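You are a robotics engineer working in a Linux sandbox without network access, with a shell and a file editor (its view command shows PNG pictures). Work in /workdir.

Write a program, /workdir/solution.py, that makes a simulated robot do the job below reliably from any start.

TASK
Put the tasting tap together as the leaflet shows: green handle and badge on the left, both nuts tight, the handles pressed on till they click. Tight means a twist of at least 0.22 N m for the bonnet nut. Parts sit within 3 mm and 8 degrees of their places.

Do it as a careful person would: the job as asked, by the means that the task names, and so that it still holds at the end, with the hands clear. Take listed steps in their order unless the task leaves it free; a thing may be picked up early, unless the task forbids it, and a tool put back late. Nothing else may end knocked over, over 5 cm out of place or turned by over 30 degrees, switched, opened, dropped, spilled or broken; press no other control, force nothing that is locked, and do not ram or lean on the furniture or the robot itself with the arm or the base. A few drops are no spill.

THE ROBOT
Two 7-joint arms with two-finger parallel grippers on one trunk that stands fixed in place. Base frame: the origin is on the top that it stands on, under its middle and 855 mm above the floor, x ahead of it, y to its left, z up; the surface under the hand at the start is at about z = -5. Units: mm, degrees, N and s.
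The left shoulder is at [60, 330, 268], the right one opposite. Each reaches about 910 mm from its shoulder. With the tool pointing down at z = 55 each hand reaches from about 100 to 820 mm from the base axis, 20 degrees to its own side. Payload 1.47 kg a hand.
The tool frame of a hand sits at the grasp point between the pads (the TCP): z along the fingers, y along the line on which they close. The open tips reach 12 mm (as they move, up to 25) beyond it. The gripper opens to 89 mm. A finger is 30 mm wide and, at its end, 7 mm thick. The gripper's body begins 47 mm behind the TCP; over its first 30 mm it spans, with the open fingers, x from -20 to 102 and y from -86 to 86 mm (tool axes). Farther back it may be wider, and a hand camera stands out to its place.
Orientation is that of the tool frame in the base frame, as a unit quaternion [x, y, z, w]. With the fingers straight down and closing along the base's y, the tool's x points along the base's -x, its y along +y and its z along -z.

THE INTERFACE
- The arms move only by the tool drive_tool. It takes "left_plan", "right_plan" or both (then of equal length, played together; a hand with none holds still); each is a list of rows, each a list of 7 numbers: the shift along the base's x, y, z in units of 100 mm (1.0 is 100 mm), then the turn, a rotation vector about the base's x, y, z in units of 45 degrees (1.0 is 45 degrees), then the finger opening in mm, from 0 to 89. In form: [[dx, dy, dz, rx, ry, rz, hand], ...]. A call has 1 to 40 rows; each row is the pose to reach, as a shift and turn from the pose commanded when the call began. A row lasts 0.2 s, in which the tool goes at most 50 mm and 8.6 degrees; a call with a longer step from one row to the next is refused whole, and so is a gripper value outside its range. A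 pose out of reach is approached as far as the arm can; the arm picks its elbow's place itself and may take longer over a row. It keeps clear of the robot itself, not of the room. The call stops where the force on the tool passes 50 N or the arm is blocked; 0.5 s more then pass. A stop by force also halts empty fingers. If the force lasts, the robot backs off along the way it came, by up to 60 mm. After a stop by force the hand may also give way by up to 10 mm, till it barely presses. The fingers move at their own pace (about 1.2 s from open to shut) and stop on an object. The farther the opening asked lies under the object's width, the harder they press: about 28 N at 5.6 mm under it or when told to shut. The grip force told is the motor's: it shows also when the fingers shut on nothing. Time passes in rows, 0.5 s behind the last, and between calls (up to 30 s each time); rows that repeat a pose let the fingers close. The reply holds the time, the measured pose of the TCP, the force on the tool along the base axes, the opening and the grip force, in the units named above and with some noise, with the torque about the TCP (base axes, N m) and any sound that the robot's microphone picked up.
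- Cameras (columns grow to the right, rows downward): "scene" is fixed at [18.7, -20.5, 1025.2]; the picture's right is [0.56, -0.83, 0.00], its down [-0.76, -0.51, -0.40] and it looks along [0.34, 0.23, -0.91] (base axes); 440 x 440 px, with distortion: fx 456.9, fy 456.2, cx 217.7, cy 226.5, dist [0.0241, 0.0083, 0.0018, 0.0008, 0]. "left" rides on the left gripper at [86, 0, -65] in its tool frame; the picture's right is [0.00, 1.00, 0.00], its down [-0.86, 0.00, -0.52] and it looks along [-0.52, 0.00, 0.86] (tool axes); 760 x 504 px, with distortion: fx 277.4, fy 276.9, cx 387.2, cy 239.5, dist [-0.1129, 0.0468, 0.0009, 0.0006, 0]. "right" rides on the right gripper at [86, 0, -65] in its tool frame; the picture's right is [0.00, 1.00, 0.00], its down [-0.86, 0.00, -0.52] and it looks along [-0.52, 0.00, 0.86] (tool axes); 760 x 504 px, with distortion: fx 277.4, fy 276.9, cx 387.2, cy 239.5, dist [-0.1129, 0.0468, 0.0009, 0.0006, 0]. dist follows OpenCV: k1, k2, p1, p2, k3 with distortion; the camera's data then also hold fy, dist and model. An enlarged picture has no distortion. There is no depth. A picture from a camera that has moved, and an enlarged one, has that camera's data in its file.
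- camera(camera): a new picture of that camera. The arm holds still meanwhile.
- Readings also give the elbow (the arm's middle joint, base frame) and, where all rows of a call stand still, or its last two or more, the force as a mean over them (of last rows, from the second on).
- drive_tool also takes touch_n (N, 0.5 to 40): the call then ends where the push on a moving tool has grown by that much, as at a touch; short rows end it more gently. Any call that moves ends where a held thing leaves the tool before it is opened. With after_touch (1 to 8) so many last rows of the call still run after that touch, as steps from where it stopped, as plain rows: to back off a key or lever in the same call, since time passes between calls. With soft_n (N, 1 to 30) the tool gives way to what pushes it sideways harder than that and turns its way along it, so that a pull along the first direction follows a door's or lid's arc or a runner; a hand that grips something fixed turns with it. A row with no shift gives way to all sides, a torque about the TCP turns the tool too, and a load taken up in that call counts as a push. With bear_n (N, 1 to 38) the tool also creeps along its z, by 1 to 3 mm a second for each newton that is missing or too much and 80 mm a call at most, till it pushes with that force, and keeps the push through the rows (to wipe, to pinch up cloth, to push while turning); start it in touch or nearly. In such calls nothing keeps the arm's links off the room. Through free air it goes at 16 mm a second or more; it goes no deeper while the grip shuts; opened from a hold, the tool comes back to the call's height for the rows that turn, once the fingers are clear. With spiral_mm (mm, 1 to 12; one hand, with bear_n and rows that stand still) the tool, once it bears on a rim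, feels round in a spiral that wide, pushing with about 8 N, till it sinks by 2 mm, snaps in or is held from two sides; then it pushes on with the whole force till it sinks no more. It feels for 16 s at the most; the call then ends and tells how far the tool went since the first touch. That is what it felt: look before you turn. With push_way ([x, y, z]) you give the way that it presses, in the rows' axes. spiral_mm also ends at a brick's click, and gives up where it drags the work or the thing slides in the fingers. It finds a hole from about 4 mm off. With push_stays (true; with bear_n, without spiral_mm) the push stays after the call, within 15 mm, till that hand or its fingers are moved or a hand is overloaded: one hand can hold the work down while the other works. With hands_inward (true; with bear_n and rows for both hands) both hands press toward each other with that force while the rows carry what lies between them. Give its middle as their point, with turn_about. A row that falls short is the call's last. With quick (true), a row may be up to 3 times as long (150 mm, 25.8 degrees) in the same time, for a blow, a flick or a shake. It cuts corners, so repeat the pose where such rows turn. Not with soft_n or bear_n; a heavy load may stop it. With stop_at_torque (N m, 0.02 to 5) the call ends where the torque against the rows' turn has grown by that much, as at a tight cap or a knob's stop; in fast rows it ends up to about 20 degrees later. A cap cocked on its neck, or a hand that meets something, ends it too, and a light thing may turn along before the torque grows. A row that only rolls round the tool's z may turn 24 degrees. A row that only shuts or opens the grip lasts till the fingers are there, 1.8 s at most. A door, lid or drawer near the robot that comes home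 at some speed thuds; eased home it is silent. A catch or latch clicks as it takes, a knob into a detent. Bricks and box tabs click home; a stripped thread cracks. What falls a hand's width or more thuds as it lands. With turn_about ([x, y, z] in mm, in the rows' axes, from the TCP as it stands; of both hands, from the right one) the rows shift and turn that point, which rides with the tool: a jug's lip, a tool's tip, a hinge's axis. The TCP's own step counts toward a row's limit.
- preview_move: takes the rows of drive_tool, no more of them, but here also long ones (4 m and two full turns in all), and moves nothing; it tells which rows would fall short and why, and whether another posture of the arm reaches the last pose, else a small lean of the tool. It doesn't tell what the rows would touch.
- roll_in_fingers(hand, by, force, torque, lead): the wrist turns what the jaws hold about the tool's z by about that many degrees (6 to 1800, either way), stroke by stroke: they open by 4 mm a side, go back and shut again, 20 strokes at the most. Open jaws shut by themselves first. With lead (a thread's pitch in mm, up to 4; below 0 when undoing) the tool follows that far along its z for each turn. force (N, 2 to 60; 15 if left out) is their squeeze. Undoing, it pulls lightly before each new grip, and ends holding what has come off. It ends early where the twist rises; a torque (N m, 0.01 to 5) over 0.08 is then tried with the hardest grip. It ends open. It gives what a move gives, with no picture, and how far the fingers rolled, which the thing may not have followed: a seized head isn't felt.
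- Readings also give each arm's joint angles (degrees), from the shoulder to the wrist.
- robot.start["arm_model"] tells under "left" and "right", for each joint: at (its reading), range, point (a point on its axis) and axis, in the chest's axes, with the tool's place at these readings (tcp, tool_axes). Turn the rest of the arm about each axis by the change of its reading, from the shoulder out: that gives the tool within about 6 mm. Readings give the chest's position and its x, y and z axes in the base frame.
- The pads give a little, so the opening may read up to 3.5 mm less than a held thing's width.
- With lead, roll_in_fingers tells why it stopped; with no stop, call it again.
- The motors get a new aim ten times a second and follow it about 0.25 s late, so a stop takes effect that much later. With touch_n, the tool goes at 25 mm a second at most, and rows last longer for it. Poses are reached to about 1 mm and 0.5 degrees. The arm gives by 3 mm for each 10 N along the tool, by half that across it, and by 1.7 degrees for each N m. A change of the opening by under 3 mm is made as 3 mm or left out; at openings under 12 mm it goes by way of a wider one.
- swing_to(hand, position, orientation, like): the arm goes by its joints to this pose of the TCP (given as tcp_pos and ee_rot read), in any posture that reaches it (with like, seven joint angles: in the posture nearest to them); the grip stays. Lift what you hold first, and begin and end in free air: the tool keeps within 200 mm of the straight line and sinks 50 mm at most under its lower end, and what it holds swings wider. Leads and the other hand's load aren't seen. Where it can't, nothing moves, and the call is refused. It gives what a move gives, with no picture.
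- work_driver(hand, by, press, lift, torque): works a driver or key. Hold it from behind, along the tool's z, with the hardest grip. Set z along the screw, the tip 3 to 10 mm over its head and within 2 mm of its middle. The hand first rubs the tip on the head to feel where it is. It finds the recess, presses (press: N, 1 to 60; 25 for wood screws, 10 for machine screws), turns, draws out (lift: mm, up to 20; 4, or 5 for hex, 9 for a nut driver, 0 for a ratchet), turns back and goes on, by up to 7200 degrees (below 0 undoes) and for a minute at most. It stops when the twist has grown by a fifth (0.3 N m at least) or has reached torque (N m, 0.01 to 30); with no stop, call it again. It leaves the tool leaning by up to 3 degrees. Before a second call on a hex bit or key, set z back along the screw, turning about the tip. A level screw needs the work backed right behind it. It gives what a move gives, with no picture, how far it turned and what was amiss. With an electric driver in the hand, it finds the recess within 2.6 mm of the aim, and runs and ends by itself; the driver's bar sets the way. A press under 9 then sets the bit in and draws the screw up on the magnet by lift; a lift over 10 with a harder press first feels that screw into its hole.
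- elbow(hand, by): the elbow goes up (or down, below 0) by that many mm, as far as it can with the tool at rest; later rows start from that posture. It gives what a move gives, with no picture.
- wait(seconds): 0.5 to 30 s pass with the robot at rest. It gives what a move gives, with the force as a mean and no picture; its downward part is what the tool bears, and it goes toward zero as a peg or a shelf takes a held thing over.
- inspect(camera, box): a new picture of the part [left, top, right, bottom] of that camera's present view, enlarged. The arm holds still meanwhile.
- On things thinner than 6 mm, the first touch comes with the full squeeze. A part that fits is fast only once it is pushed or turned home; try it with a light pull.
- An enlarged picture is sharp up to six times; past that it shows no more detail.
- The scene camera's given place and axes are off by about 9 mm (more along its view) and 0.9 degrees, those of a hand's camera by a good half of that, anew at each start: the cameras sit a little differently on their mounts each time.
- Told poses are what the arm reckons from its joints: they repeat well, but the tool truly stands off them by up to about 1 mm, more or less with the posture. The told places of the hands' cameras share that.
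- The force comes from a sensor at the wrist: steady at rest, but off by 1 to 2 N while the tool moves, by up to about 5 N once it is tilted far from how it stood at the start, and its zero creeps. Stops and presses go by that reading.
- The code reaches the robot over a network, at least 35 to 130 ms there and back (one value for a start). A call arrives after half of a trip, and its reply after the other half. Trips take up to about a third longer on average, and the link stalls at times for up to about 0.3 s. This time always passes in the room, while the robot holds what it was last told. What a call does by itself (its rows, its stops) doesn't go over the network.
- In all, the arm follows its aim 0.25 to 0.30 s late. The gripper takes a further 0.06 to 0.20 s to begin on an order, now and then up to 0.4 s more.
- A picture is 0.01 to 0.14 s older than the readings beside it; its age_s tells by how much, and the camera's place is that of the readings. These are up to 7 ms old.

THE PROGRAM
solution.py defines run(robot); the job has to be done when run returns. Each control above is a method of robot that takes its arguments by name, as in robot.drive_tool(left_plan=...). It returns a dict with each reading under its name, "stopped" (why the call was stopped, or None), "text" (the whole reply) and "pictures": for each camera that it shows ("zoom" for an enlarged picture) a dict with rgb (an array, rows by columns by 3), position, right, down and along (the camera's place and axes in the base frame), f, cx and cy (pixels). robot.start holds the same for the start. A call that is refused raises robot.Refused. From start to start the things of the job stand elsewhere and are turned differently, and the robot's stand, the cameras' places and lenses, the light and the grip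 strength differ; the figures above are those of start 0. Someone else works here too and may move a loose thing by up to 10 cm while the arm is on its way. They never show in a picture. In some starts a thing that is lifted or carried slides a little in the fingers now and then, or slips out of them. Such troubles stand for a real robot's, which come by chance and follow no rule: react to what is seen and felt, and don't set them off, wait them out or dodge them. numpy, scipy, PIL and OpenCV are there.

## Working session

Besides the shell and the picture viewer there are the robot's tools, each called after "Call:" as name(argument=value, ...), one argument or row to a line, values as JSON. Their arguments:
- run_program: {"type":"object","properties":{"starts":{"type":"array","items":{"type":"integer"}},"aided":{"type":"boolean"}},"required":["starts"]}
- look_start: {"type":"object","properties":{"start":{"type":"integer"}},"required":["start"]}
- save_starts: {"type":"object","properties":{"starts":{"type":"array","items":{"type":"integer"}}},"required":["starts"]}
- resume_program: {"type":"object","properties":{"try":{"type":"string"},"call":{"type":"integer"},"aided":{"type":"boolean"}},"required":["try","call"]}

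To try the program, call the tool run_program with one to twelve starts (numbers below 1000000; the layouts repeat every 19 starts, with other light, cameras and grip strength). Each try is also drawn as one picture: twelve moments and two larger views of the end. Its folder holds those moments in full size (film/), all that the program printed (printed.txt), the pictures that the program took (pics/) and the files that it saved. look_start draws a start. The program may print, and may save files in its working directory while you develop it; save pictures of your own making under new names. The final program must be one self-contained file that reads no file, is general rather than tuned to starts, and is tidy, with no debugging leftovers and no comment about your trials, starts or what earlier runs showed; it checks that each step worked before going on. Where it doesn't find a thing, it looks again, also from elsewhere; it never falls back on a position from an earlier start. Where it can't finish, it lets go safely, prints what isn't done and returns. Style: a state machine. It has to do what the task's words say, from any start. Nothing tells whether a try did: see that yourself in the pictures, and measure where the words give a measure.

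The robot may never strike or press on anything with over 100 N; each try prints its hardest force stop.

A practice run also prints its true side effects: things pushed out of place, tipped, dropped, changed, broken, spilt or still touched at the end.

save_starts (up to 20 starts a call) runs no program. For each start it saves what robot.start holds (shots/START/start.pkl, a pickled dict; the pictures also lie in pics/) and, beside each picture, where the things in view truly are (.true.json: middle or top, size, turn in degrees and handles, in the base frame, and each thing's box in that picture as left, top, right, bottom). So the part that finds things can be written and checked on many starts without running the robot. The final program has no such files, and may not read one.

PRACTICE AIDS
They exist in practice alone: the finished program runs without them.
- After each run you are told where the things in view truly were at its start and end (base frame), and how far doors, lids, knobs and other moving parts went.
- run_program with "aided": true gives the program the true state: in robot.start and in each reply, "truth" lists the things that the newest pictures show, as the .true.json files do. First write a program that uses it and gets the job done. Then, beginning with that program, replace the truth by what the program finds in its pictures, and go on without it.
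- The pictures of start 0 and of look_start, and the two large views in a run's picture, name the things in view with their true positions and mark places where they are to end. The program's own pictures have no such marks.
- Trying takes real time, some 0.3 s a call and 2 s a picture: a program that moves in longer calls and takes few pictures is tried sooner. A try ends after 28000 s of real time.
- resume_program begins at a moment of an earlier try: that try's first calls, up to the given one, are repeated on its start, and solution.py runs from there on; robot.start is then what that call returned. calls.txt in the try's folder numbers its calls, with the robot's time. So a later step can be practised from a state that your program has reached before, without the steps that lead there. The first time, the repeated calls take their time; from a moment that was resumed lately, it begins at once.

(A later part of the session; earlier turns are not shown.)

```bash
cd /workdir && cat src/p0_geom.py src/p1_kit.py src/p2_vision.py
```

```text
"""Assembles the tasting tap: drip grid, levers, seal rings, bonnet nuts, badges, handles.

Parts are found by their colour and measured by fitting their outlines to enlarged pictures of the
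hand cameras. Grasps and arm postures are chosen with a model of the arms and of the work place.
Poses are 4 x 4 matrices in the base frame; units are mm, degrees and newtons.
"""
from dataclasses import dataclass, field, replace
from enum import Enum, auto
from itertools import pairwise, product

import cv2
import numpy as np
from scipy.optimize import least_squares
from scipy.spatial.transform import Rotation

# ---------------------------------------------------------------- geometry

EYE = np.eye(4)
UP = np.array([0.0, 0.0, 1.0])


def twist(v):
    """Pose(s) from a shift and a rotation vector."""
    v = np.asarray(v, float)
    m = np.tile(EYE, v.shape[:-1] + (1, 1))
    turns = Rotation.from_rotvec(v[..., 3:].reshape(-1, 3), degrees=True)
    m[..., :3, :3] = turns.as_matrix().reshape(v.shape[:-1] + (3, 3))
    m[..., :3, 3] = v[..., :3]
    return m


def shift(x=0.0, y=0.0, z=0.0):
    return twist([x, y, z, 0, 0, 0])


def turn(x=0.0, y=0.0, z=0.0):
    return twist([0, 0, 0, x, y, z])


def inv(m):
    return np.linalg.inv(m)


def place(m):
    return m[..., :3, 3]


def apply(m, points):
    return np.asarray(points, float) @ np.swapaxes(m[..., :3, :3], -1, -2) + m[..., None, :3, 3]


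def along(m, z):
    """The point at height z on a pose's own axis."""
    return place(m) + z * m[..., :3, 2]


def unit(v):
    return v / np.maximum(np.linalg.norm(v, axis=-1, keepdims=True), 1e-9)


def wrap(degrees):
    return (degrees + 180) % 360 - 180


def heading(v):
    return np.degrees(np.arctan2(v[..., 1], v[..., 0]))


def angle(a, b):
    return np.degrees(np.arccos(np.clip(np.sum(a * b, -1), -1, 1)))


def step_between(a, b):
    """Shift and rotation vector, in the base's axes, that lead from pose a to pose b."""
    return np.r_[place(b) - place(a), Rotation.from_matrix(b[:3, :3] @ a[:3, :3].T).as_rotvec(degrees=True)]


def stepped(m, step):
    out = turn(*step[3:]) @ m
    out[:3, 3] = place(m) + step[:3]
    return out


def spread(a, b, spacing, least=2):
    """Evenly spaced points from a to b."""
    return np.linspace(a, b, max(least, int(np.linalg.norm(np.subtract(b, a)) / spacing) + 2))


class Lathe:
    """A turned body: its outline as (radius, z) pairs, its sharp rims and the radius of its bore."""

    def __init__(self, outline, rims, bore=0.0, at=EYE):
        self.outline, self.rims, self.bore, self.at = np.array(outline, float), rims, bore, at

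    def edges(self, eye):
        """Points on the rims and on the silhouette seen from eye, and the edges' directions there."""
        eye = apply(inv(self.at), [eye])[0]
        points, ways = [], []
        for r, z in self.rims:
            a = np.linspace(0, 2 * np.pi, int(24 + 2 * r), endpoint=False)
            points.append(np.c_[r * np.cos(a), r * np.sin(a), np.full_like(a, z)])
            ways.append(np.c_[-np.sin(a), np.cos(a), 0 * a])
        for (r0, z0), (r1, z1) in zip(self.outline, self.outline[1:]):
            cos = (r0 + (r1 - r0) / (z1 - z0) * (eye[2] - z0)) / max(np.hypot(*eye[:2]), 1e-6)
            for side in (-1, 1) if abs(cos) < 0.95 else ():
                a = np.arctan2(eye[1], eye[0]) + side * np.arccos(cos)
                ends = np.array([[r * np.cos(a), r * np.sin(a), z] for r, z in ((r0, z0), (r1, z1))])
                points.append(spread(*ends, 2.5, 10 if z1 - z0 > 5 else 4)[1:-1])
                ways.append(np.tile(unit(ends[1] - ends[0]), (len(points[-1]), 1)))
        return apply(self.at, np.concatenate(points)), np.concatenate(ways) @ self.at[:3, :3].T

    def hides(self, points, eye):
        points, eye = apply(inv(self.at), points), apply(inv(self.at), [eye])
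        p = points[:, None] + unit(eye - points)[:, None] * np.geomspace(0.4, 90, 30)[:, None]
        r = np.hypot(p[..., 0], p[..., 1])
        outer = np.interp(p[..., 2], self.outline[:, 1], self.outline[:, 0], left=0, right=0)
        return ((r < outer - 0.1) & (r > self.bore - 0.1)).any(1)


class Block:
    """A box between two corners."""

    def __init__(self, low, high):
        self.low, self.high = np.minimum(low, high).astype(float), np.maximum(low, high).astype(float)

    def sides(self):
        corners = list(product(*zip(self.low, self.high)))
        return sorted({(a, b) for a in corners for b in corners if a < b and sum(np.not_equal(a, b)) == 1})

    def edges(self, eye):
        rows = [spread(a, b, 6, 8)[1:-1] for a, b in self.sides()]
        return np.concatenate(rows), np.concatenate([np.tile(unit(r[1] - r[0]), (len(r), 1)) for r in rows])

    def hides(self, points, eye):
        way = unit(eye - points) + 1e-9
        a, b = (self.low - points) / way, (self.high - points) / way
        return np.maximum(a, b).min(1) > np.maximum(np.minimum(a, b).max(1), 0) + 0.2

    def dots(self, spacing):
        return np.unique(np.concatenate([spread(a, b, spacing) for a, b in self.sides()]), axis=0)


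def fingertip(width):
    """How far the finger tips reach beyond the TCP at an opening."""
    return np.sqrt(55 ** 2 - ((width - 18) / 2) ** 2) - 30


def fingers(width):
    """Pads, finger backs and knuckles in the tool frame."""
    tip, y = fingertip(width), width / 2
    knuckle = np.interp(width, [0, 30, 89], [55, 70, 86])
    return [Block((-x, side * y0, z0), (x, side * y1, z1)) for side in (-1, 1) for x, y0, y1, z0, z1 in (
        (15, y, y + 7, tip - 10, tip), (15, y, y + 14, tip - 42, tip - 10),
        (18, y + 6, y + 30, tip - 60, tip - 36), (18, y + 20, knuckle, -85, tip - 55))]


PALM = Block((-20, -53, -165), (26, 53, -47))
HAND = [PALM, Block((-59, -22, -130), (-20, 22, -86)), Block((76, -15, -106), (114, 15, -66)), Block((26, -8, -140), (80, 8, -98))]
HAND_BALLS = np.array([(0, 0, -10, 60), (0, 0, -75, 90), (0, 0, -135, 65), (90, 0, -90, 35)], float)


# ---------------------------------------------------------------- the kit
# The tower's frame has its origin on the board under the tower, x away from the robot and y to the left.

ALL_ROUND = tuple(range(0, 360, 15))


@dataclass(eq=False)
class Shape:
    """What a thing looks like. Its frame has its foot at the origin and z along its axis."""
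    colour: str
    bodies: list
    core: np.ndarray                                # points that show its colour from any side
    balls: np.ndarray                               # (x, y, z, radius), covering it
    rests: list = field(default_factory=list)       # ways it can lie: (tilt, height of its core, turns about the vertical)
    perches: list = field(default_factory=list)     # the same for where it lies on an edge or leans
    echoes: list = field(default_factory=list)      # moves after which it looks much the same
    grain: float = 0.3                              # its finest detail that counts

    def __post_init__(self):
        self.balls = np.array(self.balls, float)
        self.middle = self.core[:, 2].mean()
        self.extent = np.concatenate([body.edges(np.array([0.0, 0.0, 1e4]))[0] for body in self.bodies])
        self.size = np.ptp(self.extent, axis=0).max()

    def resting(self, tilt, way):
        """The pose with the core's middle at the origin, tilted and then turned about the vertical."""
        return turn(z=way) @ tilt @ shift(z=-self.middle)


@dataclass(eq=False)
class Part:
    """A loose part, by how much it may differ from this pose, and how well it was seen."""
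    shape: Shape
    pose: np.ndarray
    sigma: tuple
    score: float = 0.0

    @property
    def middle(self):
        return along(self.pose, self.shape.middle)

    @property
    def balls(self):
        return moved(self.pose, self.shape.balls)


def hoops(*circles):
    a = np.arange(8) * np.pi / 4
    return np.concatenate([np.c_[r * np.cos(a), r * np.sin(a), np.full(8, z)] for r, z in circles])


def rod(a, b, radius, spacing=1.1):
    centres = spread(a, b, spacing * radius)
    return np.c_[centres, np.full(len(centres), radius)]


def moved(pose, balls):
    centres = apply(pose, balls[:, :3])
    return np.concatenate([centres, np.broadcast_to(balls[:, 3:], centres.shape[:-1] + (1,))], -1)


def handle_shape(colour):
    body = Lathe([(8.85, 0), (8.9, 18.2), (13.45, 70), (13.35, 77.7), (8.87, 83.8)], [(8.85, 0), (8.9, 18.2), (8.87, 83.8)])
    return Shape(colour, [body], hoops((7, 24), (8, 40), (10, 56), (11.5, 72), (8, 82)),
                 [(0, 0, z, r) for z, r in ((5, 10), (17, 10), (30, 11), (44, 12.5), (58, 13.5), (73, 15))],
                 [(EYE, 55, [0]), (turn(y=86), 12, range(0, 360, 10))], [(turn(y=tilt), 24, ALL_ROUND) for tilt in (70, 110)],
                 [shift(z=100) @ turn(x=180)])


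def badge_shape(colour):
    face = shift(z=40.4) @ turn(y=90)
    disc = Lathe([(22.7, -4), (23.4, -3), (23.4, 3), (22.7, 4)], [(22.9, -4), (22.9, 4)], at=face)
    return Shape(colour, [disc, Block((-3, -8, 0), (3, 8, 19))], apply(face, hoops((21.5, -2), (19, 2))),
                 np.c_[np.r_[apply(face, hoops((17, 0))), [(0, 0, 40), (0, 0, 8)]], np.full(10, 8)],
                 [(EYE, 40, range(-90, 90, 15)), (turn(y=90), 4, range(0, 360, 30))], [],
                 [face @ turn(z=spin) @ inv(face) for spin in range(30, 360, 30)])


SLATS = np.linspace(-80.5, 80.5, 15)
COLLAR = Shape("brass", [Lathe([(10.9, 0), (10.9, 16)], [(10.9, 16), (8.15, 16)], 8.3)], hoops((9.6, 16), (9.6, 12)), [(0, 0, 7, 13)])
COLLARS = Shape("brass", [Lathe([(10.9, 0), (10.9, 16)], [(10.9, 16), (8.15, 16)], 8.3, shift(y=y)) for y in (-57.5, 57.5)],
                np.concatenate([COLLAR.core + [0, y, 0] for y in (-57.5, 57.5)]), [])
GRID = Shape("black", [Block((-37, y - 3, 10), (37, y + 3, 10)) for y in SLATS[[0, 1, -2, -1]]] + [Block((-15, -4, 10), (15, 4, 30))],
             np.array(list(product((-32, 0, 32), SLATS, [10]))),
             list(product((-27, -9, 9, 27), np.linspace(-74, 74, 9), [5], [12])) + [(0, 0, 18, 16)], [(EYE, 10, range(-90, 90, 10))],
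             [(tilt, 36, ALL_ROUND) for tilt in (turn(x=18), turn(y=45))], [shift(y=y) for y in (-23, -11.5, 11.5, 23)], 0.5)
LEVER = Shape("steel", [Lathe([(4.5, 0), (6.27, 1.5), (6.27, 29.8), (3.94, 31.9), (3.94, 71.5), (2.6, 74.9)],
                              [(6.27, 1.5), (6.27, 29.8), (3.94, 31.9), (2.6, 74.9)])],
              hoops((5.3, 31), (2, 45), (2, 60), (2, 75)), np.r_[rod((0, 0, 5), (0, 0, 28), 7.5), rod((0, 0, 36), (0, 0, 71), 5)],
              [(EYE, 53, [0]), (turn(y=90), 6.5, range(0, 360, 10))], [], [shift(z=75) @ turn(x=180), shift(z=-12), shift(z=12)])
STEM = Shape("steel", [Lathe([(3.94, 32), (3.94, 71.5), (2.6, 74.9)], [(2.6, 74.9)])], hoops((2, 45), (2, 60), (2, 75)), [])
SLOT = Shape("steel", [Block((-x, -y, 14), (x, y, 14)) for x, y in ((7.05, 12.25), (4.85, 9.85))], hoops((6, 14)), [])
RING = Shape("red", [Lathe([(9.73, 0), (9.73, 6)], [(9.73, 0), (9.73, 6), (5.27, 6)], 5.4)], hoops((8.5, 6), (7, 6), (8.5, 2)),
             [(0, 0, 1, 10.5)], [(EYE, 4.7, [0])], [(turn(y=90), 9.7, range(0, 180, 30))])
NUT = Shape("brass", [Lathe([(17.1, 0), (17.1, 20)], [(17.1, 0), (17.1, 20), (4.57, 20), (11.5, 0)], 4.7)], hoops((15, 20), (8, 20), (15, 6)),
            [(0, 0, 8, 19)], [(EYE, 15.3, [0]), (turn(y=90), 17.3, ALL_ROUND), (turn(y=180), 4.7, [0])],
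            [(turn(y=25), 20, [way]) for way in (90, 180, 270)], [shift(z=20) @ turn(x=180)])
HANDLES = {colour: handle_shape(colour) for colour in ("green", "white")}
BADGES = {colour: badge_shape(colour) for colour in ("green", "white")}

TAPS = {"left": shift(-30, 57.5), "right": shift(-30, -57.5)}
SLOTS = {"left": shift(60, 27, 190), "right": shift(60, -27, 190)}
COLOURS = {"left": "green", "right": "white"}
TRAY = shift(-55.5, 0, 12)
COLLAR_Z, LEVER_Z, RING_Z, NUT_Z, HANDLE_Z = 176, 160, 192, 182, 217
BOARD = (-165, -340), (155, 340)
BASE = (-100, -100), (100, 100)
RAIL = 140
CUPS, RING_PEGS = [(-10, 190, 0), (-10, 280, 0)], [(-95, 190, 12), (-95, 280, 12)]
RACKS, HANDLE_PEGS = [(90, -170, 0), (90, -255, 0)], [(-10, -170, 0), (-10, -255, 0)]
HOLDERS = {LEVER: CUPS, RING: RING_PEGS, **dict.fromkeys(BADGES.values(), RACKS), **dict.fromkeys(HANDLES.values(), HANDLE_PEGS)}
HOLDER_BALLS = np.array([(x, y, z, r) for spots, z, r in ((CUPS, 8, 16), (RING_PEGS, 8, 10), (RACKS, 8, 15), (HANDLE_PEGS, 8, 6), (HANDLE_PEGS, 18, 6))
                         for x, y, _ in spots], float)
LEFT_PARTS = (GRID, LEVER, RING)        # laid out on the left of the tower
THREAD_PITCH, NUT_TORQUE = 2.0, 0.32
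TALL = 25       # a part with its core higher than this stands only upright, and safely only in a holder


@dataclass(eq=False)
class Hold:
    """A way to hold a part: the tool's pose in the part's frame, the width between the pads and a cost."""
    grip: np.ndarray
    width: float
    cost: float
    seats: bool = True      # whether the part can be put in like this


def holds(width, leans, *pads, skews=(EYE,), best=-4, seats=True):
    """Holds across a part's axis, leaning either way (below 0 the camera is low), and skewed about where the pads touch.
    Each of pads gives that height on the part, how far it lies from the finger tips and from their middle line, and a cost."""
    return [Hold(shift(z=height) @ skew @ turn(x=180) @ turn(y=lean) @ shift(-aside, 0, bite - fingertip(width)),
                 width, cost + abs(lean - best) / 25, seats)
            for (height, bite, offset, cost), skew in product(pads, skews)
            for aside, lean in product({offset, -offset}, {*leans, *(-a for a in leans)})]


@dataclass(eq=False)
class Handling:
    """How a kind of part is taken and put in."""
    holds: list
    spins: tuple            # turns about its axis that leave it as it is
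    way_in: list            # places that it passes on its way to the seat, from the seat
    enough: float = 2.0     # how far above its resting place it may be let go
    proud: float = 0.0      # how far above its seat it rests till it is fastened
    squeeze: float = 0.0    # the opening asked for while it is held

    def alike(self, grip):
        """The grips that can't be told from this one."""
        return np.array([turn(z=spin) @ grip for spin in self.spins])


TAKE_GRID = Handling(holds(8, (12, 16), (24, 6, 13, 0)) + holds(8, (6,), (24, 9, 19, 1)) + holds(8, (0,), (24, 10, 23, 2.5))
                     + holds(8, (0,), (24, 10, 0, 0), seats=False) + holds(8, (35, 55), (24, 7, 7, 0), seats=False)
                     + holds(74, (0,), (6, 3, 0, 0), skews=[shift(y=y) @ turn(z=90) for y in (-70, -35, 35, 70)], seats=False)
                     + holds(74, (20, 45), (5, 2, 13, 2), skews=[shift(y=y) @ turn(z=90) for y in (-70, 70)], seats=False),
                     (0, 180), [(-44, 0, 80), (0, 0, 50)], enough=3)
TAKE_LEVER = Handling(holds(8, (0, 15, 30), (62, 12, 0, 0)) + holds(8, (45, 60), (50, 3, 12, 0), (68, 3, 12, 1))
                      + holds(8, (90,), (52, 3.5, 0, 0), (75, 3.5, 0, 1)) + holds(12.5, (90,), (15, 3.5, 0, 0), seats=False)
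                      + holds(12.5, (60, 120, 140), (20, 3, 12, 0), seats=False),
                      ALL_ROUND, [(0, 0, 56)], enough=4)
TAKE_RING = Handling(holds(19, (0, 10, 20, 30, 38), (3, 5, 0, 0), (3, 2, 0, 0.5), (3, 1.5, 11, 1.5), (3, 0.5, 12, 2))
                     + holds(19, (50,), (3, 3, 11, 2), (3, 1, 12.5, 2)), ALL_ROUND, [(0, 0, 60)], enough=12, squeeze=18)
TAKE_NUT = Handling(holds(34.5, (0, 12, 24, 45), (13, 9, 0, 0), (15, 5, 0, 0.4), (12, 9, 6, 0.6))
                    + holds(34.5, (45, 60, 90, 120, 135), (10, 6, 9, 0.5)), ALL_ROUND, [(0, 0, 66)], proud=6)
TAKE_BADGE = Handling(holds(8, (0, 12, 24, 40), (46, 12, 0, 0), skews=[turn(z=90)], best=-24)
                      + holds(47, (45, 65, 90, 120), (40.4, 1.5, 12, 3), skews=[turn(x=a) for a in (0, -35, 35)]),
                      (0, 180), [(0, 0, 36)])
TAKE_HANDLE = Handling(holds(26.5, (0, 12, 24), (72, 20, 0, 0)) + holds(26.5, (45, 58, 72), (72, 7, 8, 0), (55, 5, 9, 1.5))
                       + holds(26.5, (86,), *((z, 8, 0, abs(z - 70) / 20) for z in (81, 72, 62, 50, 38)))
                       + holds(22, (86, 116, 135), (30, 5, 0, 0), (12, 5, 0, 1), (30, 4, 10, 0), seats=False)
                       + holds(84, (0, 7.5), *((42, bite, aside, 6 - bite) for bite, aside in ((1, 0), (1, 7), (-1, 7), (-3, 7))),
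                               skews=[turn(x=90), turn(x=-90)], seats=False),
                       ALL_ROUND, [(0, 0, 36)], enough=4, proud=1)


@dataclass(eq=False)
class Step:
    name: str
    shape: Shape
    handling: Handling
    seat: np.ndarray        # where the part ends, in the tower's frame
    landmark: tuple = None  # the shape that shows where the seat is, and its height over the seat
    tap: str = None

    @property
    def shown(self):
        """What is seen of the part on its seat."""
        return STEM if self.shape is LEVER else self.shape


def leaflet():
    """The steps in the leaflet's order."""
    steps = [Step("drip grid", GRID, TAKE_GRID, TRAY)]
    for name, shape, handling, z, below, below_z in (("lever", LEVER, TAKE_LEVER, LEVER_Z, COLLAR, COLLAR_Z),
                                                     ("seal ring", RING, TAKE_RING, RING_Z, COLLAR, COLLAR_Z),
                                                     ("bonnet nut", NUT, TAKE_NUT, NUT_Z, RING, RING_Z)):
        steps += [Step(f"{side} {name}", shape, handling, TAPS[side] @ shift(z=z), (below, below_z - z), side) for side in TAPS]
    steps += [Step(f"{colour} badge", BADGES[colour], TAKE_BADGE, SLOTS[side], (SLOT, 0)) for side, colour in COLOURS.items()]
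    return steps + [Step(f"{colour} handle", HANDLES[colour], TAKE_HANDLE, TAPS[side] @ shift(z=HANDLE_Z), (NUT, NUT_Z - HANDLE_Z), side)
                    for side, colour in COLOURS.items()]


# ---------------------------------------------------------------- vision

GREYS = ("white", "black", "steel")
PLAINNESS = ("red", "brass", "green", *GREYS)
CLEAR = 0.62    # a fit's score that leaves no doubt


def ramp(x, low, high):
    return np.clip((x - low) / (high - low), 0, 1)


def tint(rgb, colour):
    """How much each pixel looks like the named colour, from 0 to 1."""
    log = np.log(cv2.GaussianBlur(rgb, (0, 0), 0.8) + 4)
    red, blue = log[..., 0] - log[..., 1], log[..., 2] - log[..., 1]
    board = ramp(blue - red, 0.3, 0.4) * ramp(blue, 0.05, 0.12)
    if colour == "blue":
        return board
    if colour == "red":
        return ramp(red, 0.45, 0.6) * ramp(blue, -0.6, -0.45)
    if colour == "brass":
        return ramp(blue, -0.55, -0.7) * ramp(red, -0.1, 0.02) * ramp(red, 0.55, 0.45)
    if colour == "green":
        return ramp(red, -0.25, -0.4) * ramp(blue, -0.1, -0.2)
    grey = ramp(np.hypot(red, blue), 0.3, 0.2)
    lightness = log[..., 1] - np.median(log[..., 1][board > 0.5] if board.mean() > 0.05 else log[..., 1] - 0.6)
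    if colour == "white":
        return grey * ramp(lightness, 0.3, 0.6)
    if colour == "black":
        return grey * ramp(lightness, 0.5, 0.25)
    return grey


class View:
    """A picture, the pose of its camera and the hand that took it."""

    def __init__(self, picture, mount=EYE, tool=None, width=0.0):
        self.picture, self.tool, self.width = picture, tool, width
        self.rgb = np.asarray(picture["rgb"], np.float32)
        self.size = np.array(self.rgb.shape[1::-1])
        self.told = EYE.copy()
        self.told[:3] = np.transpose([picture[k] for k in ("right", "down", "along", "position")])
        self.pose = self.told @ mount
        self.eye = place(self.pose)

    def project(self, points):
        pic = self.picture
        p = (np.asarray(points, float) - self.eye) @ self.pose[:3, :3]
        x, y = (np.clip(p[..., i] / np.maximum(p[..., 2], 1), -3, 3) for i in (0, 1))
        if pic.get("dist") is not None:
            k1, k2, p1, p2 = pic["dist"][:4]
            r = x * x + y * y
            g = 1 + k1 * r + k2 * r * r
            x, y = x * g + 2 * p1 * x * y + p2 * (r + 2 * x * x), y * g + p1 * (r + 2 * y * y) + 2 * p2 * x * y
        return np.stack([pic["cx"] + pic["f"] * x, pic["cy"] + pic.get("fy", pic["f"]) * y], -1)

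    def shows(self, points):
        """Which points lie in the picture and not behind the hand."""
        uv = self.project(points)
        seen = ((uv > 2) & (uv < self.size - 3)).all(-1)
        if self.tool is not None:
            points, eye = apply(inv(self.tool), points), apply(inv(self.tool), [self.eye])
            for block in fingers(self.width - 1) + [PALM]:
                seen &= ~block.hides(points, eye)
        return seen

    def sample(self, image, uv):
        uv = uv.astype(np.float32)
        return cv2.remap(image, uv[..., 0], uv[..., 1], cv2.INTER_LINEAR, borderMode=cv2.BORDER_REPLICATE)

    def from_above(self, frame, low, high, z, pitch=1.0):
        """The picture laid on a level plane of frame: colours, what is seen, and the plane's points."""
        x, y = np.meshgrid(np.arange(low[0], high[0], pitch), np.arange(low[1], high[1], pitch))
        points = apply(frame, np.c_[x.ravel(), y.ravel(), np.full(x.size, z)])
        seen = self.shows(points).reshape(x.shape)
        points = points.reshape(x.shape + (3,))
        return self.sample(self.rgb, self.project(points)), seen, points


@dataclass
class Fit:
    pose: np.ndarray
    edges: float        # share of the outline that the picture bears out
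    colour: float       # share of the core that has the right colour
    stray: float        # distance from the guess, in sigmas
    points: int = 1     # how much of the outline is in view

    @property
    def score(self):
        return self.edges - 0.3 * (1 - self.colour) ** 2 - 0.008 * self.stray ** 2

    @property
    def good(self):
        return self.score > 0.45 and (self.colour > 0.35 or self.edges > 0.75)


class Fitter:
    """Fits a shape to a view. The shape may move from a guess by sigma, along and about the axes of pivot."""

    def __init__(self, view, shape, guess, sigma, pivot=None):
        self.view, self.shape, self.sigma = view, shape, np.array(sigma, float)
        self.pivot = shift(*along(guess, shape.middle)) if pivot is None else pivot
        self.rest = inv(self.pivot) @ guess
        self.scale = view.picture["f"] / np.linalg.norm(along(guess, shape.middle) - view.eye)
        self.grain = shape.grain * max(4, self.scale)
        self.small = cv2.resize(view.rgb, None, fx=1 / self.grain, fy=1 / self.grain, interpolation=cv2.INTER_AREA)
        self.tint = tint(self.small, shape.colour)
        self.smooth = np.sqrt(cv2.GaussianBlur(view.rgb, (0, 0), 0.45 * self.grain) + 4)
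        self.noise = 0.08 + 2.5 * np.median(np.linalg.norm(self.smooth[::4, 2:] - self.smooth[::4, :-2], axis=2))

    def pose(self, x):
        return self.pivot @ twist(x * self.sigma) @ self.rest

    def pixels(self, x, points):
        return self.view.project(apply(self.pose(x), points))

    def outline(self, x):
        """The shape's visible edge points, their pixels, their normals and how x moves them along those."""
        pose = self.pose(x)
        eye = apply(inv(pose), [self.view.eye])[0]
        points, ways = map(np.concatenate, zip(*(body.edges(eye) for body in self.shape.bodies)))
        seen = self.view.shows(apply(pose, points))
        for body in self.shape.bodies:
            seen &= ~body.hides(points, eye)
        points, ways = points[seen], ways[seen]
        uv = self.pixels(x, points)
        normals = unit(self.pixels(x, points + 0.1 * ways) - uv)[:, ::-1] * [1, -1]
        slopes = ((self.pixels(x + 0.01 * np.eye(6), points) - uv) * normals).sum(-1).T / 0.01
        return points, uv, normals, slopes

    def edge_maps(self):
        """Strength of the picture's edges in eight directions."""
        image = np.sqrt(cv2.GaussianBlur(self.small, (0, 0), 0.6) + 4)
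        gx, gy = cv2.Sobel(image, -1, 1, 0), cv2.Sobel(image, -1, 0, 1)
        xx, xy, yy = (gx * gx).sum(2), (gx * gy).sum(2), (gy * gy).sum(2)
        size = np.sqrt(xx + yy) + 1e-6
        ridge = np.maximum(size - 0.8 * cv2.GaussianBlur(size, (0, 0), 2.5), 0)
        strength = ridge ** 2 / (ridge ** 2 + (2 * np.median(size) + 0.3) ** 2)
        return [(strength * ((xx * c * c + 2 * xy * c * s + yy * s * s) / size ** 2) ** 4).astype(np.float32)
                for c, s in ((np.cos(a), np.sin(a)) for a in np.arange(8) * np.pi / 8)]

    def cells(self, x, points):
        uv = np.clip((self.pixels(x, points) + 0.5) / self.grain, 0, np.subtract(self.tint.shape[::-1], 1)).astype(int)
        return uv[..., 1], uv[..., 0]

    def search(self):
        """Coarse to fine random search for the pose whose edges and colour agree best with the picture."""
        rng = np.random.default_rng(0)
        maps, core = self.edge_maps(), self.shape.core
        core = core[self.view.shows(apply(self.pose(np.zeros(6)), core))]
        best, tries = np.zeros(6), rng.normal(size=(3000, 6)) * rng.uniform(0.3, 1.6, (3000, 1))
        for blur in (5, 3, 2, 1, 1):
            points, _, normals, slopes = self.outline(best)
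            if len(points) < 20:
                break
            soft = np.array([cv2.GaussianBlur(cv2.dilate(m, np.ones((blur | 1,) * 2)), (0, 0), 0.7 * blur) for m in maps])
            some = rng.permutation(len(points))[:160]
            directions = np.rint(heading(normals[some]) / 22.5).astype(int) % 8
            score = soft[(directions, *self.cells(tries, points[some]))].mean(1) - 0.004 * (tries ** 2).sum(1)
            score += 0.25 * self.tint[self.cells(tries, core)].sum(1) / max(len(core), 1)
            parents = tries[np.argsort(-score)[:50]]
            best = parents[0]
            stiffness = slopes.T @ slopes / (len(points) * (0.35 * blur * self.grain) ** 2) + 4 * np.eye(6)
            jitter = rng.multivariate_normal(np.zeros(6), inv(stiffness), 1000)
            tries = np.r_[parents, np.repeat(parents, 20, 0) + jitter]
        return best

    def nearest_edges(self, uv, normals, reach):
        """Offsets along the normals to the picture's edges, and how clear these are."""
        t = np.arange(-int(reach) - 2, int(reach) + 3)
        lines = uv[:, None] + normals[:, None] * t[:, None]
        across = normals[:, None, ::-1] * [1, -1] * self.grain
        profile = sum(self.view.sample(self.smooth, lines + k * across) for k in (-1, 0, 1)) / 3
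        slope = np.linalg.norm(profile[:, 2:] - profile[:, :-2], axis=2)
        left, mid, right = slope[:, :-2], slope[:, 1:-1], slope[:, 2:]
        clear = mid ** 2 / (mid ** 2 + self.noise ** 2) * (mid >= left) * (mid >= right)
        pick = np.arange(len(uv)), (clear * mid ** 0.3 * np.exp(-(t[2:-2] / reach) ** 2)).argmax(1)
        fine = 0.5 * (left - right) / np.minimum(left - 2 * mid + right, -1e-6)
        return t[2:-2][pick[1]] + np.clip(fine[pick], -1, 1), clear[pick]

    def fit(self):
        x = self.search()
        for reach in (3, 2.5, 2, 2, 2, 2):
            points, uv, normals, slopes = self.outline(x)
            if len(points) < 20:
                return Fit(self.pose(x), 0.0, 0.0, 0.0)
            offsets, clear = self.nearest_edges(uv, normals, reach * self.grain)
            agree = clear / (1 + (offsets / self.grain) ** 4)
            weighted = slopes.T * agree / (0.8 * self.grain) ** 2
            x = x + np.linalg.solve(weighted @ slopes + np.eye(6), weighted @ offsets - x)
        core = self.shape.core[self.view.shows(apply(self.pose(x), self.shape.core))]
        return Fit(self.pose(x), agree.mean(), self.tint[self.cells(x, core)].sum() / max(len(core), 1), np.linalg.norm(x), len(points))
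```

```bash
cd /workdir && cat src/p3_arm.py src/p4_plan.py
```

```text
# ---------------------------------------------------------------- the arms

class Trouble(Exception):
    """A step didn't go as it should."""


class Chain:
    """Kinematics of one arm, for many postures at once."""

    def __init__(self, start, side):
        model = start["arm_model"][side]
        chest = EYE.copy()
        chest[:3] = np.transpose([*start["chest axes"], start["chest position"]])
        self.zero = np.array(model["at"], float)
        self.points = apply(chest, model["point"])
        self.axes = unit(np.array(model["axis"], float)) @ chest[:3, :3].T
        self.tool = chest @ np.r_[np.transpose([*model["tool_axes"], model["tcp"]]), EYE[3:]]
        self.limits = np.array(model["range"], float) + [4, -4]
        self.limits[3] = 45, 178        # neither stretched out nor folded against the shoulder
        self.limits[5, 1] = 135         # the camera keeps off the forearm

    def forward(self, q):
        """Tool poses, and a point on and the direction of each joint's axis."""
        m = np.tile(EYE, (len(q), 1, 1))
        points, axes = [], []
        for point, axis, turned in zip(self.points, self.axes, (q - self.zero).T):
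            points.append(m[:, :3, :3] @ point + place(m))
            axes.append(m[:, :3, :3] @ axis)
            joint = twist(turned[:, None] * np.r_[0, 0, 0, axis])
            joint[:, :3, 3] = point - joint[:, :3, :3] @ point
            m = m @ joint
        return m @ self.tool, np.stack(points, 1), np.stack(axes, 1)

    def follow(self, q, goals, free=1, rounds=3):
        """The least joint motion that takes the tools to goals, as the controller makes it; NaN if there is none."""
        lost = np.isnan(q).any(1)
        q = np.where(lost[:, None], self.zero, q)
        for _ in range(rounds + 1):
            tool, points, axes = self.forward(q)
            turned = Rotation.from_matrix(goals[..., :3, :3] @ np.swapaxes(tool[:, :3, :3], 1, 2)).as_rotvec()
            error = np.c_[place(goals) - place(tool), 200 * turned]
            slopes = np.concatenate([np.cross(axes, place(tool)[:, None] - points), 200 * axes], 2).swapaxes(1, 2) * free
            pull = np.linalg.solve(slopes @ slopes.swapaxes(1, 2) + 25 * np.eye(6), error[..., None])
            step = np.degrees(slopes.swapaxes(1, 2) @ pull)[..., 0]
            q = q + step / np.maximum(1, np.abs(step[:, :6]).max(1, keepdims=True) / 25)
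        return np.where((lost | (np.linalg.norm(error, axis=1) > 1))[:, None], np.nan, q)

    def postures(self, goals):
        """For each goal, postures with the elbow at several places."""
        seeds = np.array([[0, -20, elbow, 120, 0, 60, 0] for elbow in (0, -20, 20, -42, 42, -65, 65)], float)
        q = np.tile(seeds, (len(goals), 1))
        goals = np.repeat(goals, len(seeds), 0)
        q[:, 0] = self.axes[0, 2] * heading(along(goals, -250) - self.points[0]) - q[:, 2]
        tool, _, axes = self.forward(q)
        have, want = tool[:, :3, 0], goals[:, :3, 0]
        q[:, 6] = np.degrees(np.arctan2((np.cross(have, want) * axes[:, 6]).sum(1), (have * want).sum(1)))
        return wrap(self.follow(q, goals, [1, 1, 0, 1, 1, 1, 1], 10)).reshape(-1, len(seeds), 7)

    def slack(self, q):
        """Degrees left to the nearest joint limit."""
        return np.nan_to_num(np.minimum(q - self.limits[:, 0], self.limits[:, 1] - q).min(-1), nan=-90.0)

    def links(self, q):
        """Balls (x, y, z, radius) that cover the arm, from the shoulder to the flange."""
        tool, points, axes = self.forward(q)
        shoulder, elbow, wrist = points[:, 1], points[:, 3], points[:, 5]
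        upper = unit(points[:, 2] - shoulder)
        fore = axes[:, 4] * np.sign((axes[:, 4] * (wrist - elbow)).sum(1, keepdims=True))
        cover = [(shoulder + 95 * axes[:, 1], 52), (shoulder + 95 * axes[:, 1] + 100 * upper, 50), (shoulder, 58),
                 (shoulder + 130 * upper, 55), (shoulder + 220 * upper, 52), (elbow, 58), (elbow + 95 * axes[:, 3], 54),
                 ((elbow + wrist) / 2 - 85 * fore + 65 * axes[:, 3], 54), (wrist - 170 * fore, 58),
                 (wrist - 110 * fore, 52), (wrist - 55 * fore, 52), (wrist, 56), (wrist - 55 * axes[:, 5], 50),
                 (along(tool, -250) - 50 * axes[:, 5], 54), (along(tool, -250), 58), (along(tool, -185), 50)]
        return np.stack([np.c_[centre, np.full(len(q), r)] for centre, r in cover], 1)


class Arm:
    """One arm with its gripper and camera. It keeps track of the commanded pose, which the rows refer to."""

    def __init__(self, robot, side):
        self.robot, self.side = robot, side
        self.sign = 1 if side == "left" else -1
        self.chain = Chain(robot.start, side)
        self.mount, self.tower = EYE, EYE
        self.sounds = ""
        self.read(robot.start)
        self.camera_on_tool = inv(self.tool) @ View(robot.start["pictures"][side]).told
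        self.aim, self.opening = self.tool, min(self.width, 89.0)

    def read(self, reply):
        self.tool = twist([*reply[self.side + "_tcp_pos"], *Rotation.from_quat(reply[self.side + "_ee_rot"]).as_rotvec(degrees=True)])
        self.q = np.array(reply[self.side + "_joint angles"], float)
        self.force = np.array(reply[self.side + "_ft_force"], float)
        self.width = reply[self.side + "_width"]
        self.sounds += str(reply.get("heard", ""))
        self.still = False
        return reply["stopped"]

    def drive(self, steps, **options):
        rows = [[*(step[:3] / 100), *(step[3:] / 45), self.opening] for step in np.array(steps, float)]
        return self.read(self.robot.drive_tool(**{self.side + "_plan": np.array(rows).tolist()}, **options))

    def line(self, goal, stride=35.0, touch=None):
        """Goes straight to goal, at most stride mm a row. Returns why it stopped short, if it did."""
        step = step_between(self.aim, goal)
        count = int(np.clip(np.ceil(max(np.linalg.norm(step[:3]) / stride, np.linalg.norm(step[3:]) / 7)), 1, 40))
        return self.trace(np.linspace(0 * step, step, count + 1)[1:], touch)

    def trace(self, steps, touch=None):
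        """Goes through steps from the commanded pose, one a row."""
        stopped, step = self.drive(steps, **({"touch_n": touch} if touch else {})), steps[-1]
        done = (place(self.tool) - place(self.aim)) @ step[:3] / max(step[:3] @ step[:3], 1e-9) if stopped and touch else 1
        self.aim = stepped(self.aim, done * step)
        if np.linalg.norm(place(self.tool) - place(self.aim)) > 2 and (stopped or np.linalg.norm(self.force) < 6):
            self.aim = self.tool
        return stopped

    def bear(self, force, **options):
        """Presses straight down with that force."""
        self.drive(np.zeros((8, 6)), bear_n=force, push_way=[0, 0, -1], **options)
        self.aim = self.tool

    def lift(self, height, stride=25.0):
        return self.line(shift(z=height) @ self.aim, stride)

    def swing(self, q):
        goal = self.chain.forward(q[None])[0][0]
        turned = Rotation.from_matrix(goal[:3, :3])
        stopped = self.read(self.robot.swing_to(hand=self.side, position=place(goal).tolist(),
                                                orientation=turned.as_quat().tolist(), like=q.tolist()))
        self.aim = self.tool if stopped else twist([*place(goal), *turned.as_rotvec(degrees=True)])
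        return stopped

    def grip(self, opening):
        """Sets the opening and waits till the fingers stand still."""
        self.opening = opening
        for _ in range(4):
            before = self.width
            self.drive(np.zeros((2, 6)))
            if abs(self.width - opening) < 1 or abs(self.width - before) < 0.4:
                break

    def settle(self):
        """Lets the hand come to rest, as a picture is a little older than the pose told with it."""
        if not self.still:
            self.read(self.robot.wait(seconds=0.5))
            self.still = True

    def camera(self):
        self.settle()
        return View(self.robot.camera(camera=self.side)["pictures"][self.side], self.mount, self.tool, self.width)

    def lens(self):
        """The camera's present geometry, without taking a picture."""
        view = View(self.robot.start["pictures"][self.side], EYE, self.tool, self.width)
        view.pose = self.tool @ self.camera_on_tool @ self.mount
        view.eye = place(view.pose)
        return view

    def zoom(self, points, margin):
        """An enlarged picture of points and of margin mm round them."""
        self.settle()
        lens = self.lens()
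        uv = lens.project((np.asarray(points)[:, None] + margin * np.r_[lens.pose[:3, :2].T, -lens.pose[:3, :2].T]).reshape(-1, 3))
        low, high = np.clip(uv.min(0), 0, lens.size), np.clip(uv.max(0), 0, lens.size)
        half = lens.size * np.clip(((high - low) / lens.size).max(), 1 / 6, 0.98) / 2
        middle = np.clip((low + high) / 2, half, lens.size - half)
        reply = self.robot.inspect(camera=self.side, box=[int(v) for v in (*(middle - half), *(middle + half))])
        return View(reply["pictures"]["zoom"], self.mount, self.tool, self.width)

    def measure(self, shape, guess, *sigmas, pivot=None):
        """Fits a shape near a guess. Each further, wider sigma is believed only if it fits clearly better."""
        view = self.zoom(apply(guess, shape.extent), 2 * max(sigmas[-1][:3]) + 3)
        fits = [Fitter(view, shape, guess, sigma, pivot).fit() for sigma in sigmas]
        return fits[np.argmax([fit.score * min(fit.points / fits[0].points, 1) - 0.06 * rank for rank, fit in enumerate(fits)])]


# ---------------------------------------------------------------- planning

# The bench's bay round the board, in the tower's frame: bench top, board, tower base, tray, the board's rail,
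# side frame, the leaning leaflet in three steps, the back frame, and the strip where the drinks are kept.
FAR = 3000
BAY = np.array([((-FAR, -FAR, -FAR), (FAR, FAR, -9)), ((*BOARD[0], -FAR), (*BOARD[1], 0)), ((*BASE[0], 0), (*BASE[1], 12)),
                ((-98, -89, 0), (-13, 89, 21)), ((140, -340, 0), (FAR, 340, 26)), ((-135, 390, 0), (FAR, FAR, FAR)),
                ((165, -FAR, 0), (FAR, FAR, 90)), ((205, -FAR, 0), (FAR, FAR, 180)), ((255, -FAR, 0), (FAR, FAR, 270)),
                ((315, -FAR, 0), (FAR, FAR, FAR)), ((-10, -FAR, -9), (FAR, -485, 270)), ((-125, -FAR, -9), (FAR, -485, 165))], float)
TOWER = np.concatenate([rod((58, 0, 20), (58, 0, 150), 27), rod((58, -72, 163), (58, 72, 163), 29),
                        rod((58, -30, 194), (58, 30, 194), 12)] + [moved(tap, np.r_[
                            rod((0, 0, 150), (0, 0, 168), 15), rod((10, 0, 163), (62, 0, 163), 13),
                            rod((-5, 0, 143), (-20, 0, 116), 7)]) for tap in TAPS.values()])
BOTTLES = np.concatenate([rod((x, y, -5), (x, y, 235), 37.5, 0.45) for x, y in ((28, -471), (126, -463))])
MAST = np.r_[rod((35, 0, 20), (35, 0, 90), 65), rod((35, 0, 150), (35, 0, 800), 25)]
RUNG, SIDESTEPS = shift(z=30), np.array([shift(x, y, z) for x, y, z in hoops((30, 0))])


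def box_gap(points, low, high):
    out = np.maximum(low - points, points - high)
    return np.linalg.norm(np.maximum(out, 0), axis=-1) + np.minimum(out.max(-1), 0)


def ball_gap(some, others):
    """Least distance between a set of balls (on the last axis but one) and other balls."""
    apart = np.linalg.norm(some[..., :, None, :3] - others[..., None, :, :3], axis=-1)
    return (apart - some[..., :, None, 3] - others[..., None, :, 3]).min((-1, -2))


class Planner:
    """Finds postures and ways for one arm that keep clear of the bay, of the robot and of the given balls.
    The more troubles there have been, the more it varies its choices."""

    def __init__(self, arm, other, balls, troubles):
        self.arm, self.chain, self.to_tower, self.troubles = arm, arm.chain, inv(arm.tower), troubles
        self.balls = np.concatenate([balls, moved(arm.tower, np.r_[TOWER, BOTTLES]), MAST,
                                     other.chain.links(other.q[None])[0], moved(other.tool, HAND_BALLS)])
        self.column = rod(self.chain.points[0] * [1, 1, 0], self.chain.points[0], 45)

    def bay_gap(self, points):
        points = points @ self.to_tower[:3, :3].T + place(self.to_tower)
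        return np.min([box_gap(points, low, high) for low, high in BAY], 0)

    def hand_gaps(self, tools, width):
        """Least distance of the fingers' ends from the bay, and any other least distance of the hand."""
        blocks = fingers(width) + HAND
        dots = np.concatenate([block.dots(16 if block.high[2] > 0 else 40) for block in blocks])
        bay = self.bay_gap(apply(tools, dots))
        near = np.linalg.norm(self.balls[:, :3] - along(tools, -70)[:, None], axis=2).min(0) < 190 + self.balls[:, 3]
        centres, radii = apply(inv(tools), self.balls[near, :3]), self.balls[near, 3]
        gaps = [(box_gap(centres, block.low, block.high) - radii).min(1, initial=60) for block in blocks]
        return bay[:, dots[:, 2] > 0].min(1), np.min(gaps + [bay[:, dots[:, 2] <= 0].min(1)], 0)

    def arm_gap(self, q):
        links = self.chain.links(q)
        hand = np.concatenate([links[:, -5:], moved(self.chain.forward(q)[0], HAND_BALLS * [1, 1, 1, 0.7])], 1)
        return np.min([(self.bay_gap(links[:, 3:, :3]) - links[:, 3:, 3]).min(1), ball_gap(links[:, 3:], self.balls),
                       ball_gap(hand, self.column), ball_gap(hand, links[:, :4])], 0)

    def rate(self, paths, widths):
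        """Rates paths of tool poses. Gives each posture's cost, infinite if it won't do, and its joints at the path's start."""
        cost = np.where(angle(paths[:, -1, :3, 2], -UP) < 100, 0.0, np.inf)
        for k in range(paths.shape[1] - 1, -1, -1):
            for width in widths:
                live = np.flatnonzero(np.isfinite(cost))
                if len(live):
                    tips, rest = self.hand_gaps(paths[live, k], width)
                    cost[live] = np.maximum(cost[live], np.where((tips > 0) & (rest > 1), 8 / (np.abs(rest) + 2), np.inf))
        live = np.flatnonzero(np.isfinite(cost))
        ends = self.chain.postures(paths[live if len(live) else [0], -1])
        total, joints = np.full((len(paths), ends.shape[1]), np.inf), np.zeros((len(paths),) + ends.shape[1:])
        which, posture = np.nonzero(self.chain.slack(ends[:len(live)]) > 0)
        if len(which):
            q, slack, gap = ends[which, posture], np.inf, np.inf
            for k in range(paths.shape[1] - 1, -1, -1):
                q = self.chain.follow(q, paths[live[which], k])
                slack = np.minimum(slack, self.chain.slack(q))
                if k in (0, paths.shape[1] - 1):
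                    gap = np.minimum(gap, self.arm_gap(np.nan_to_num(q)))
            strain = np.abs(q - ends[which, posture]).max(1) / 30 + np.abs(q[:, 2]) / 150 + (q[:, 4] / 120) ** 4
            rating = cost[live[which]] + 30 / (np.abs(gap) + 5) + 5 / (np.abs(slack) + 3) + strain
            total[live[which], posture] = np.where((slack > 0) & (gap > 8), rating, np.inf)
            joints[live[which], posture] = np.nan_to_num(q)
        return total, joints

    def choices(self, paths, widths, penalty=0.0):
        """(cost, index of the path, joints at its start) of all that will do, the best first."""
        cost, joints = self.rate(paths, widths)
        whim = np.clip(self.troubles - 1, 0, 3) * np.random.default_rng(self.troubles).random(len(cost))
        cost = cost + (penalty + whim)[:, None]
        order = zip(*np.unravel_index(np.argsort(cost, axis=None), cost.shape))
        return [(cost[i, j], i, joints[i, j]) for i, j in order if np.isfinite(cost[i, j])]

    def blindness(self, tools, point):
        """A cost for what stands between the camera and a point."""
        eyes = place(tools @ self.arm.camera_on_tool)[..., None, :]
        share = np.linspace(0.1, 0.8, 7)[:, None]
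        cone = eyes + share * (point - eyes)
        near = self.balls[np.linalg.norm(self.balls[:, :3] - point, axis=1).argsort()[:50]]
        return np.clip(-ball_gap(np.concatenate([cone, 20 * share + 0 * cone[..., :1]], -1), near), 0, 20) / 4

    def takes(self, part, handling, room):
        """Ways to take a part with the fingers opened that much wider than it, the best first."""
        found = []
        for width in dict.fromkeys(hold.width for hold in handling.holds):
            options = [(hold, grip) for hold in handling.holds if hold.width == width
                       for grip in handling.alike(hold.grip) if angle((part.pose @ grip)[:3, 2], -UP) < 65]
            if options:
                opening, paths = min(width + room, 89), np.array([way_down(part.pose @ grip) for _, grip in options])
                penalty = self.blindness(paths[:, :2], part.middle).max(1) + [hold.cost + 20 / room for hold, _ in options]
                found += [Take(cost, self.arm, part, *options[i], q, opening) for cost, i, q in self.choices(paths, [opening, width], penalty)]
        return sorted(found, key=lambda take: take.cost)

    def transfers(self, takes, seat, handling):
        """The best of takes after which the part can be put on seat, each with the posture to do that from."""
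        found = []
        for hold in dict.fromkeys(take.hold for take in takes if take.hold.seats):
            mine = [take for take in takes if take.hold is hold][:25]
            if found and mine[0].cost > min(take.cost for take in found):
                break
            puts = self.choices(np.array([way_in(seat, handling, grip) for grip in handling.alike(hold.grip)]), [hold.width + 14])
            pairs = [replace(take, cost=take.cost + cost + apart(self.arm.q, take.q) + apart(take.q, q), then=q)
                     for take, (cost, _, q) in product(mine, puts[:25])]
            found += sorted(pairs, key=lambda take: take.cost)[:12:3]
        return sorted(found, key=lambda take: take.cost)

    def gaps(self, q, width, load):
        """For each posture, how far the fingers' ends, the hand, the arm and the load keep off anything."""
        tools = self.chain.forward(q)[0]
        gaps = [*self.hand_gaps(tools, width), self.arm_gap(q) - 2]
        if load is not None:
            balls = moved(tools, load)
            gaps += [ball_gap(balls, self.balls), (self.bay_gap(balls[..., :3]) - balls[..., 3]).min(1)]
        return np.transpose(gaps)

    def climb(self, q, width, load=None):
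        """Postures along a rise from q, as far as that is free. Low down, it steps aside from what is above."""
        ladder, least = [q], np.minimum(self.gaps(q[None], width, load) - 1, 2)

        def step(q, shifts):
            q = self.chain.follow(q, shifts @ self.chain.forward(q)[0])
            return np.nan_to_num(q), np.minimum((self.gaps(np.nan_to_num(q), width, load) - least).min(1), 20 * (self.chain.slack(q) + 2))

        while len(ladder) < 17 and (height := self.chain.forward(ladder[-1][None])[0][0, 2, 3]) < 440:
            q, room = step(ladder[-1][None], RUNG)
            if room[0] < 0 and height < 200:
                q, room = step(np.tile(ladder[-1], (len(SIDESTEPS), 1)), SIDESTEPS)
                room = np.where(room < 0, room, FAR + step(q, RUNG @ RUNG)[1])
            if room.max() < 0:
                break
            ladder.append(q[room.argmax()])
        return np.array(ladder)

    def free(self, q0, q1, width, load):
        """Whether the straight way in joint space is clear."""
        gaps = self.gaps(np.linspace(q0, q1, 3 + int(np.abs((q1 - q0) * [1, 1, 1, 1, 1, 1, 0.4]).max() / 4)), width, load)
        out = 2 * np.arange(len(gaps))[:, None] - 2
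        return (gaps >= np.minimum(18, np.minimum(gaps[0] + out, gaps[-1] + out[::-1]))).all()

    def route(self, q0, q1, width, load=None, level=0):
        """A rise from q0, postures to swing through and a descent to q1, as near a level as is free; or None."""
        up, down = self.climb(q0, width, load), self.climb(q1, width, load)
        off_up, off_down = (np.abs(self.chain.forward(ladder)[0][:, 2, 3] - level) for ladder in (up, down))
        pairs = {(min(i, len(up) - 1), min(j, len(down) - 1)) for i, j in product((0, 1, 3, 5, 7, 9, 11, 13, 16), repeat=2)}
        for i, j in sorted(pairs, key=lambda pair: off_up[pair[0]] + off_down[pair[1]]):
            if self.free(up[i], down[j], width, load):
                return up[:i + 1], [], down[j::-1]
        stops = np.array([self.arm.tower @ shift(x, self.arm.sign * y, z) @ turn(z=spin) @ turn(x=180)
                          for x, y, z, spin in product((-40, 70), (60, 200), (300, 410), (0, 90, 180, 270))])
        detours = sorted((q for _, _, q in self.choices(stops[:, None], [width])), key=lambda q: apart(q0, q) + apart(q, q1))
        for q in detours[:40]:
            i = next((i for i in range(len(up))[::-3] if self.free(up[i], q, width, load)), None)
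            j = next((j for j in range(len(down))[::-3] if i is not None and self.free(q, down[j], width, load)), None)
            if j is not None:
                return up[:i + 1], [q], down[j::-1]
        return None

    def halves(self, q0, q1):
        """Splits a swing till each piece keeps near its chord."""
        start, middle, end = place(self.chain.forward(np.linspace(q0, q1, 3))[0])
        bulge = middle - (start + end) / 2
        if np.linalg.norm(bulge) < 90 and bulge[2] > -25:
            return [q1]
        return self.halves(q0, (q0 + q1) / 2) + self.halves((q0 + q1) / 2, q1)

    def walk(self, ladder):
        """Moves the hand along the rungs of a rise or descent. Returns why it stopped short, if it did."""
        rungs = place(self.chain.forward(ladder)[0])
        return self.arm.trace(np.c_[rungs[1:] - rungs[0], 0 * rungs[1:]]) if len(ladder) > 1 else None

    def travel(self, q, load=None):
        """Takes the arm to posture q: a load by a low way, unless the robot refuses that. False if there is no way."""
        arm = self.arm
        for level in (240 if load is None else 0, 470):
            way = self.route(arm.q, q, max(arm.width, arm.opening), load, level)
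            if way is None:
                break
            up, detour, down = way
            stopped = self.walk(up)
            try:
                for a, b in pairwise([up[-1], *detour, down[0]]):
                    for piece in self.halves(a, b):
                        stopped = stopped or arm.swing(piece)
            except arm.robot.Refused:
                continue
            stopped = stopped or self.walk(down)
            if stopped or np.linalg.norm(place(arm.tool) - place(self.chain.forward(q[None])[0][0])) > 5:
                raise Trouble(f"the {arm.side} arm stopped on its way ({stopped})")
            return True
        return False

    def back_off(self):
        """Lifts the hand off what it touches, as far as there is room."""
        arm = self.arm
        if arm.tool[2, 3] < 380:
            arm.lift(15, 8)
            self.walk(self.climb(arm.q, arm.width)[:3])


@dataclass(eq=False)
class Take:
    """A way to take a part: the grip, the posture and opening to start from, and the posture to carry it to."""
    cost: float
    arm: Arm
    part: Part
    hold: Hold
    grip: np.ndarray
    q: np.ndarray
    opening: float
    then: np.ndarray = None


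def apart(q0, q1):
    """Cost of the swing between two postures."""
    return np.abs(q1 - q0).max() / 200 + np.abs(q1 - q0)[:6].max() / 200


def way_down(tool, height=70.0):
    """Tool poses from above to a grasp, as steeply as the plane of the fingers allows."""
    y = tool[:3, 1]
    poses = np.tile(tool, (4, 1, 1))
    poses[:, :3, 3] += np.outer([height, height / 2, height / 5, 0], unit(UP - y[2] * y))
    return poses


def way_in(seat, handling, grip):
    """Tool poses that take a part, held with grip, to where it rests on its seat."""
    marks = np.array(handling.way_in + [(0, 0, handling.proud)], float)
    marks = np.concatenate([spread(a, b, 30)[:-1] for a, b in zip(marks, marks[1:])] + [marks[-1:]])
    return seat @ twist(np.c_[marks, 0 * marks]) @ grip
```

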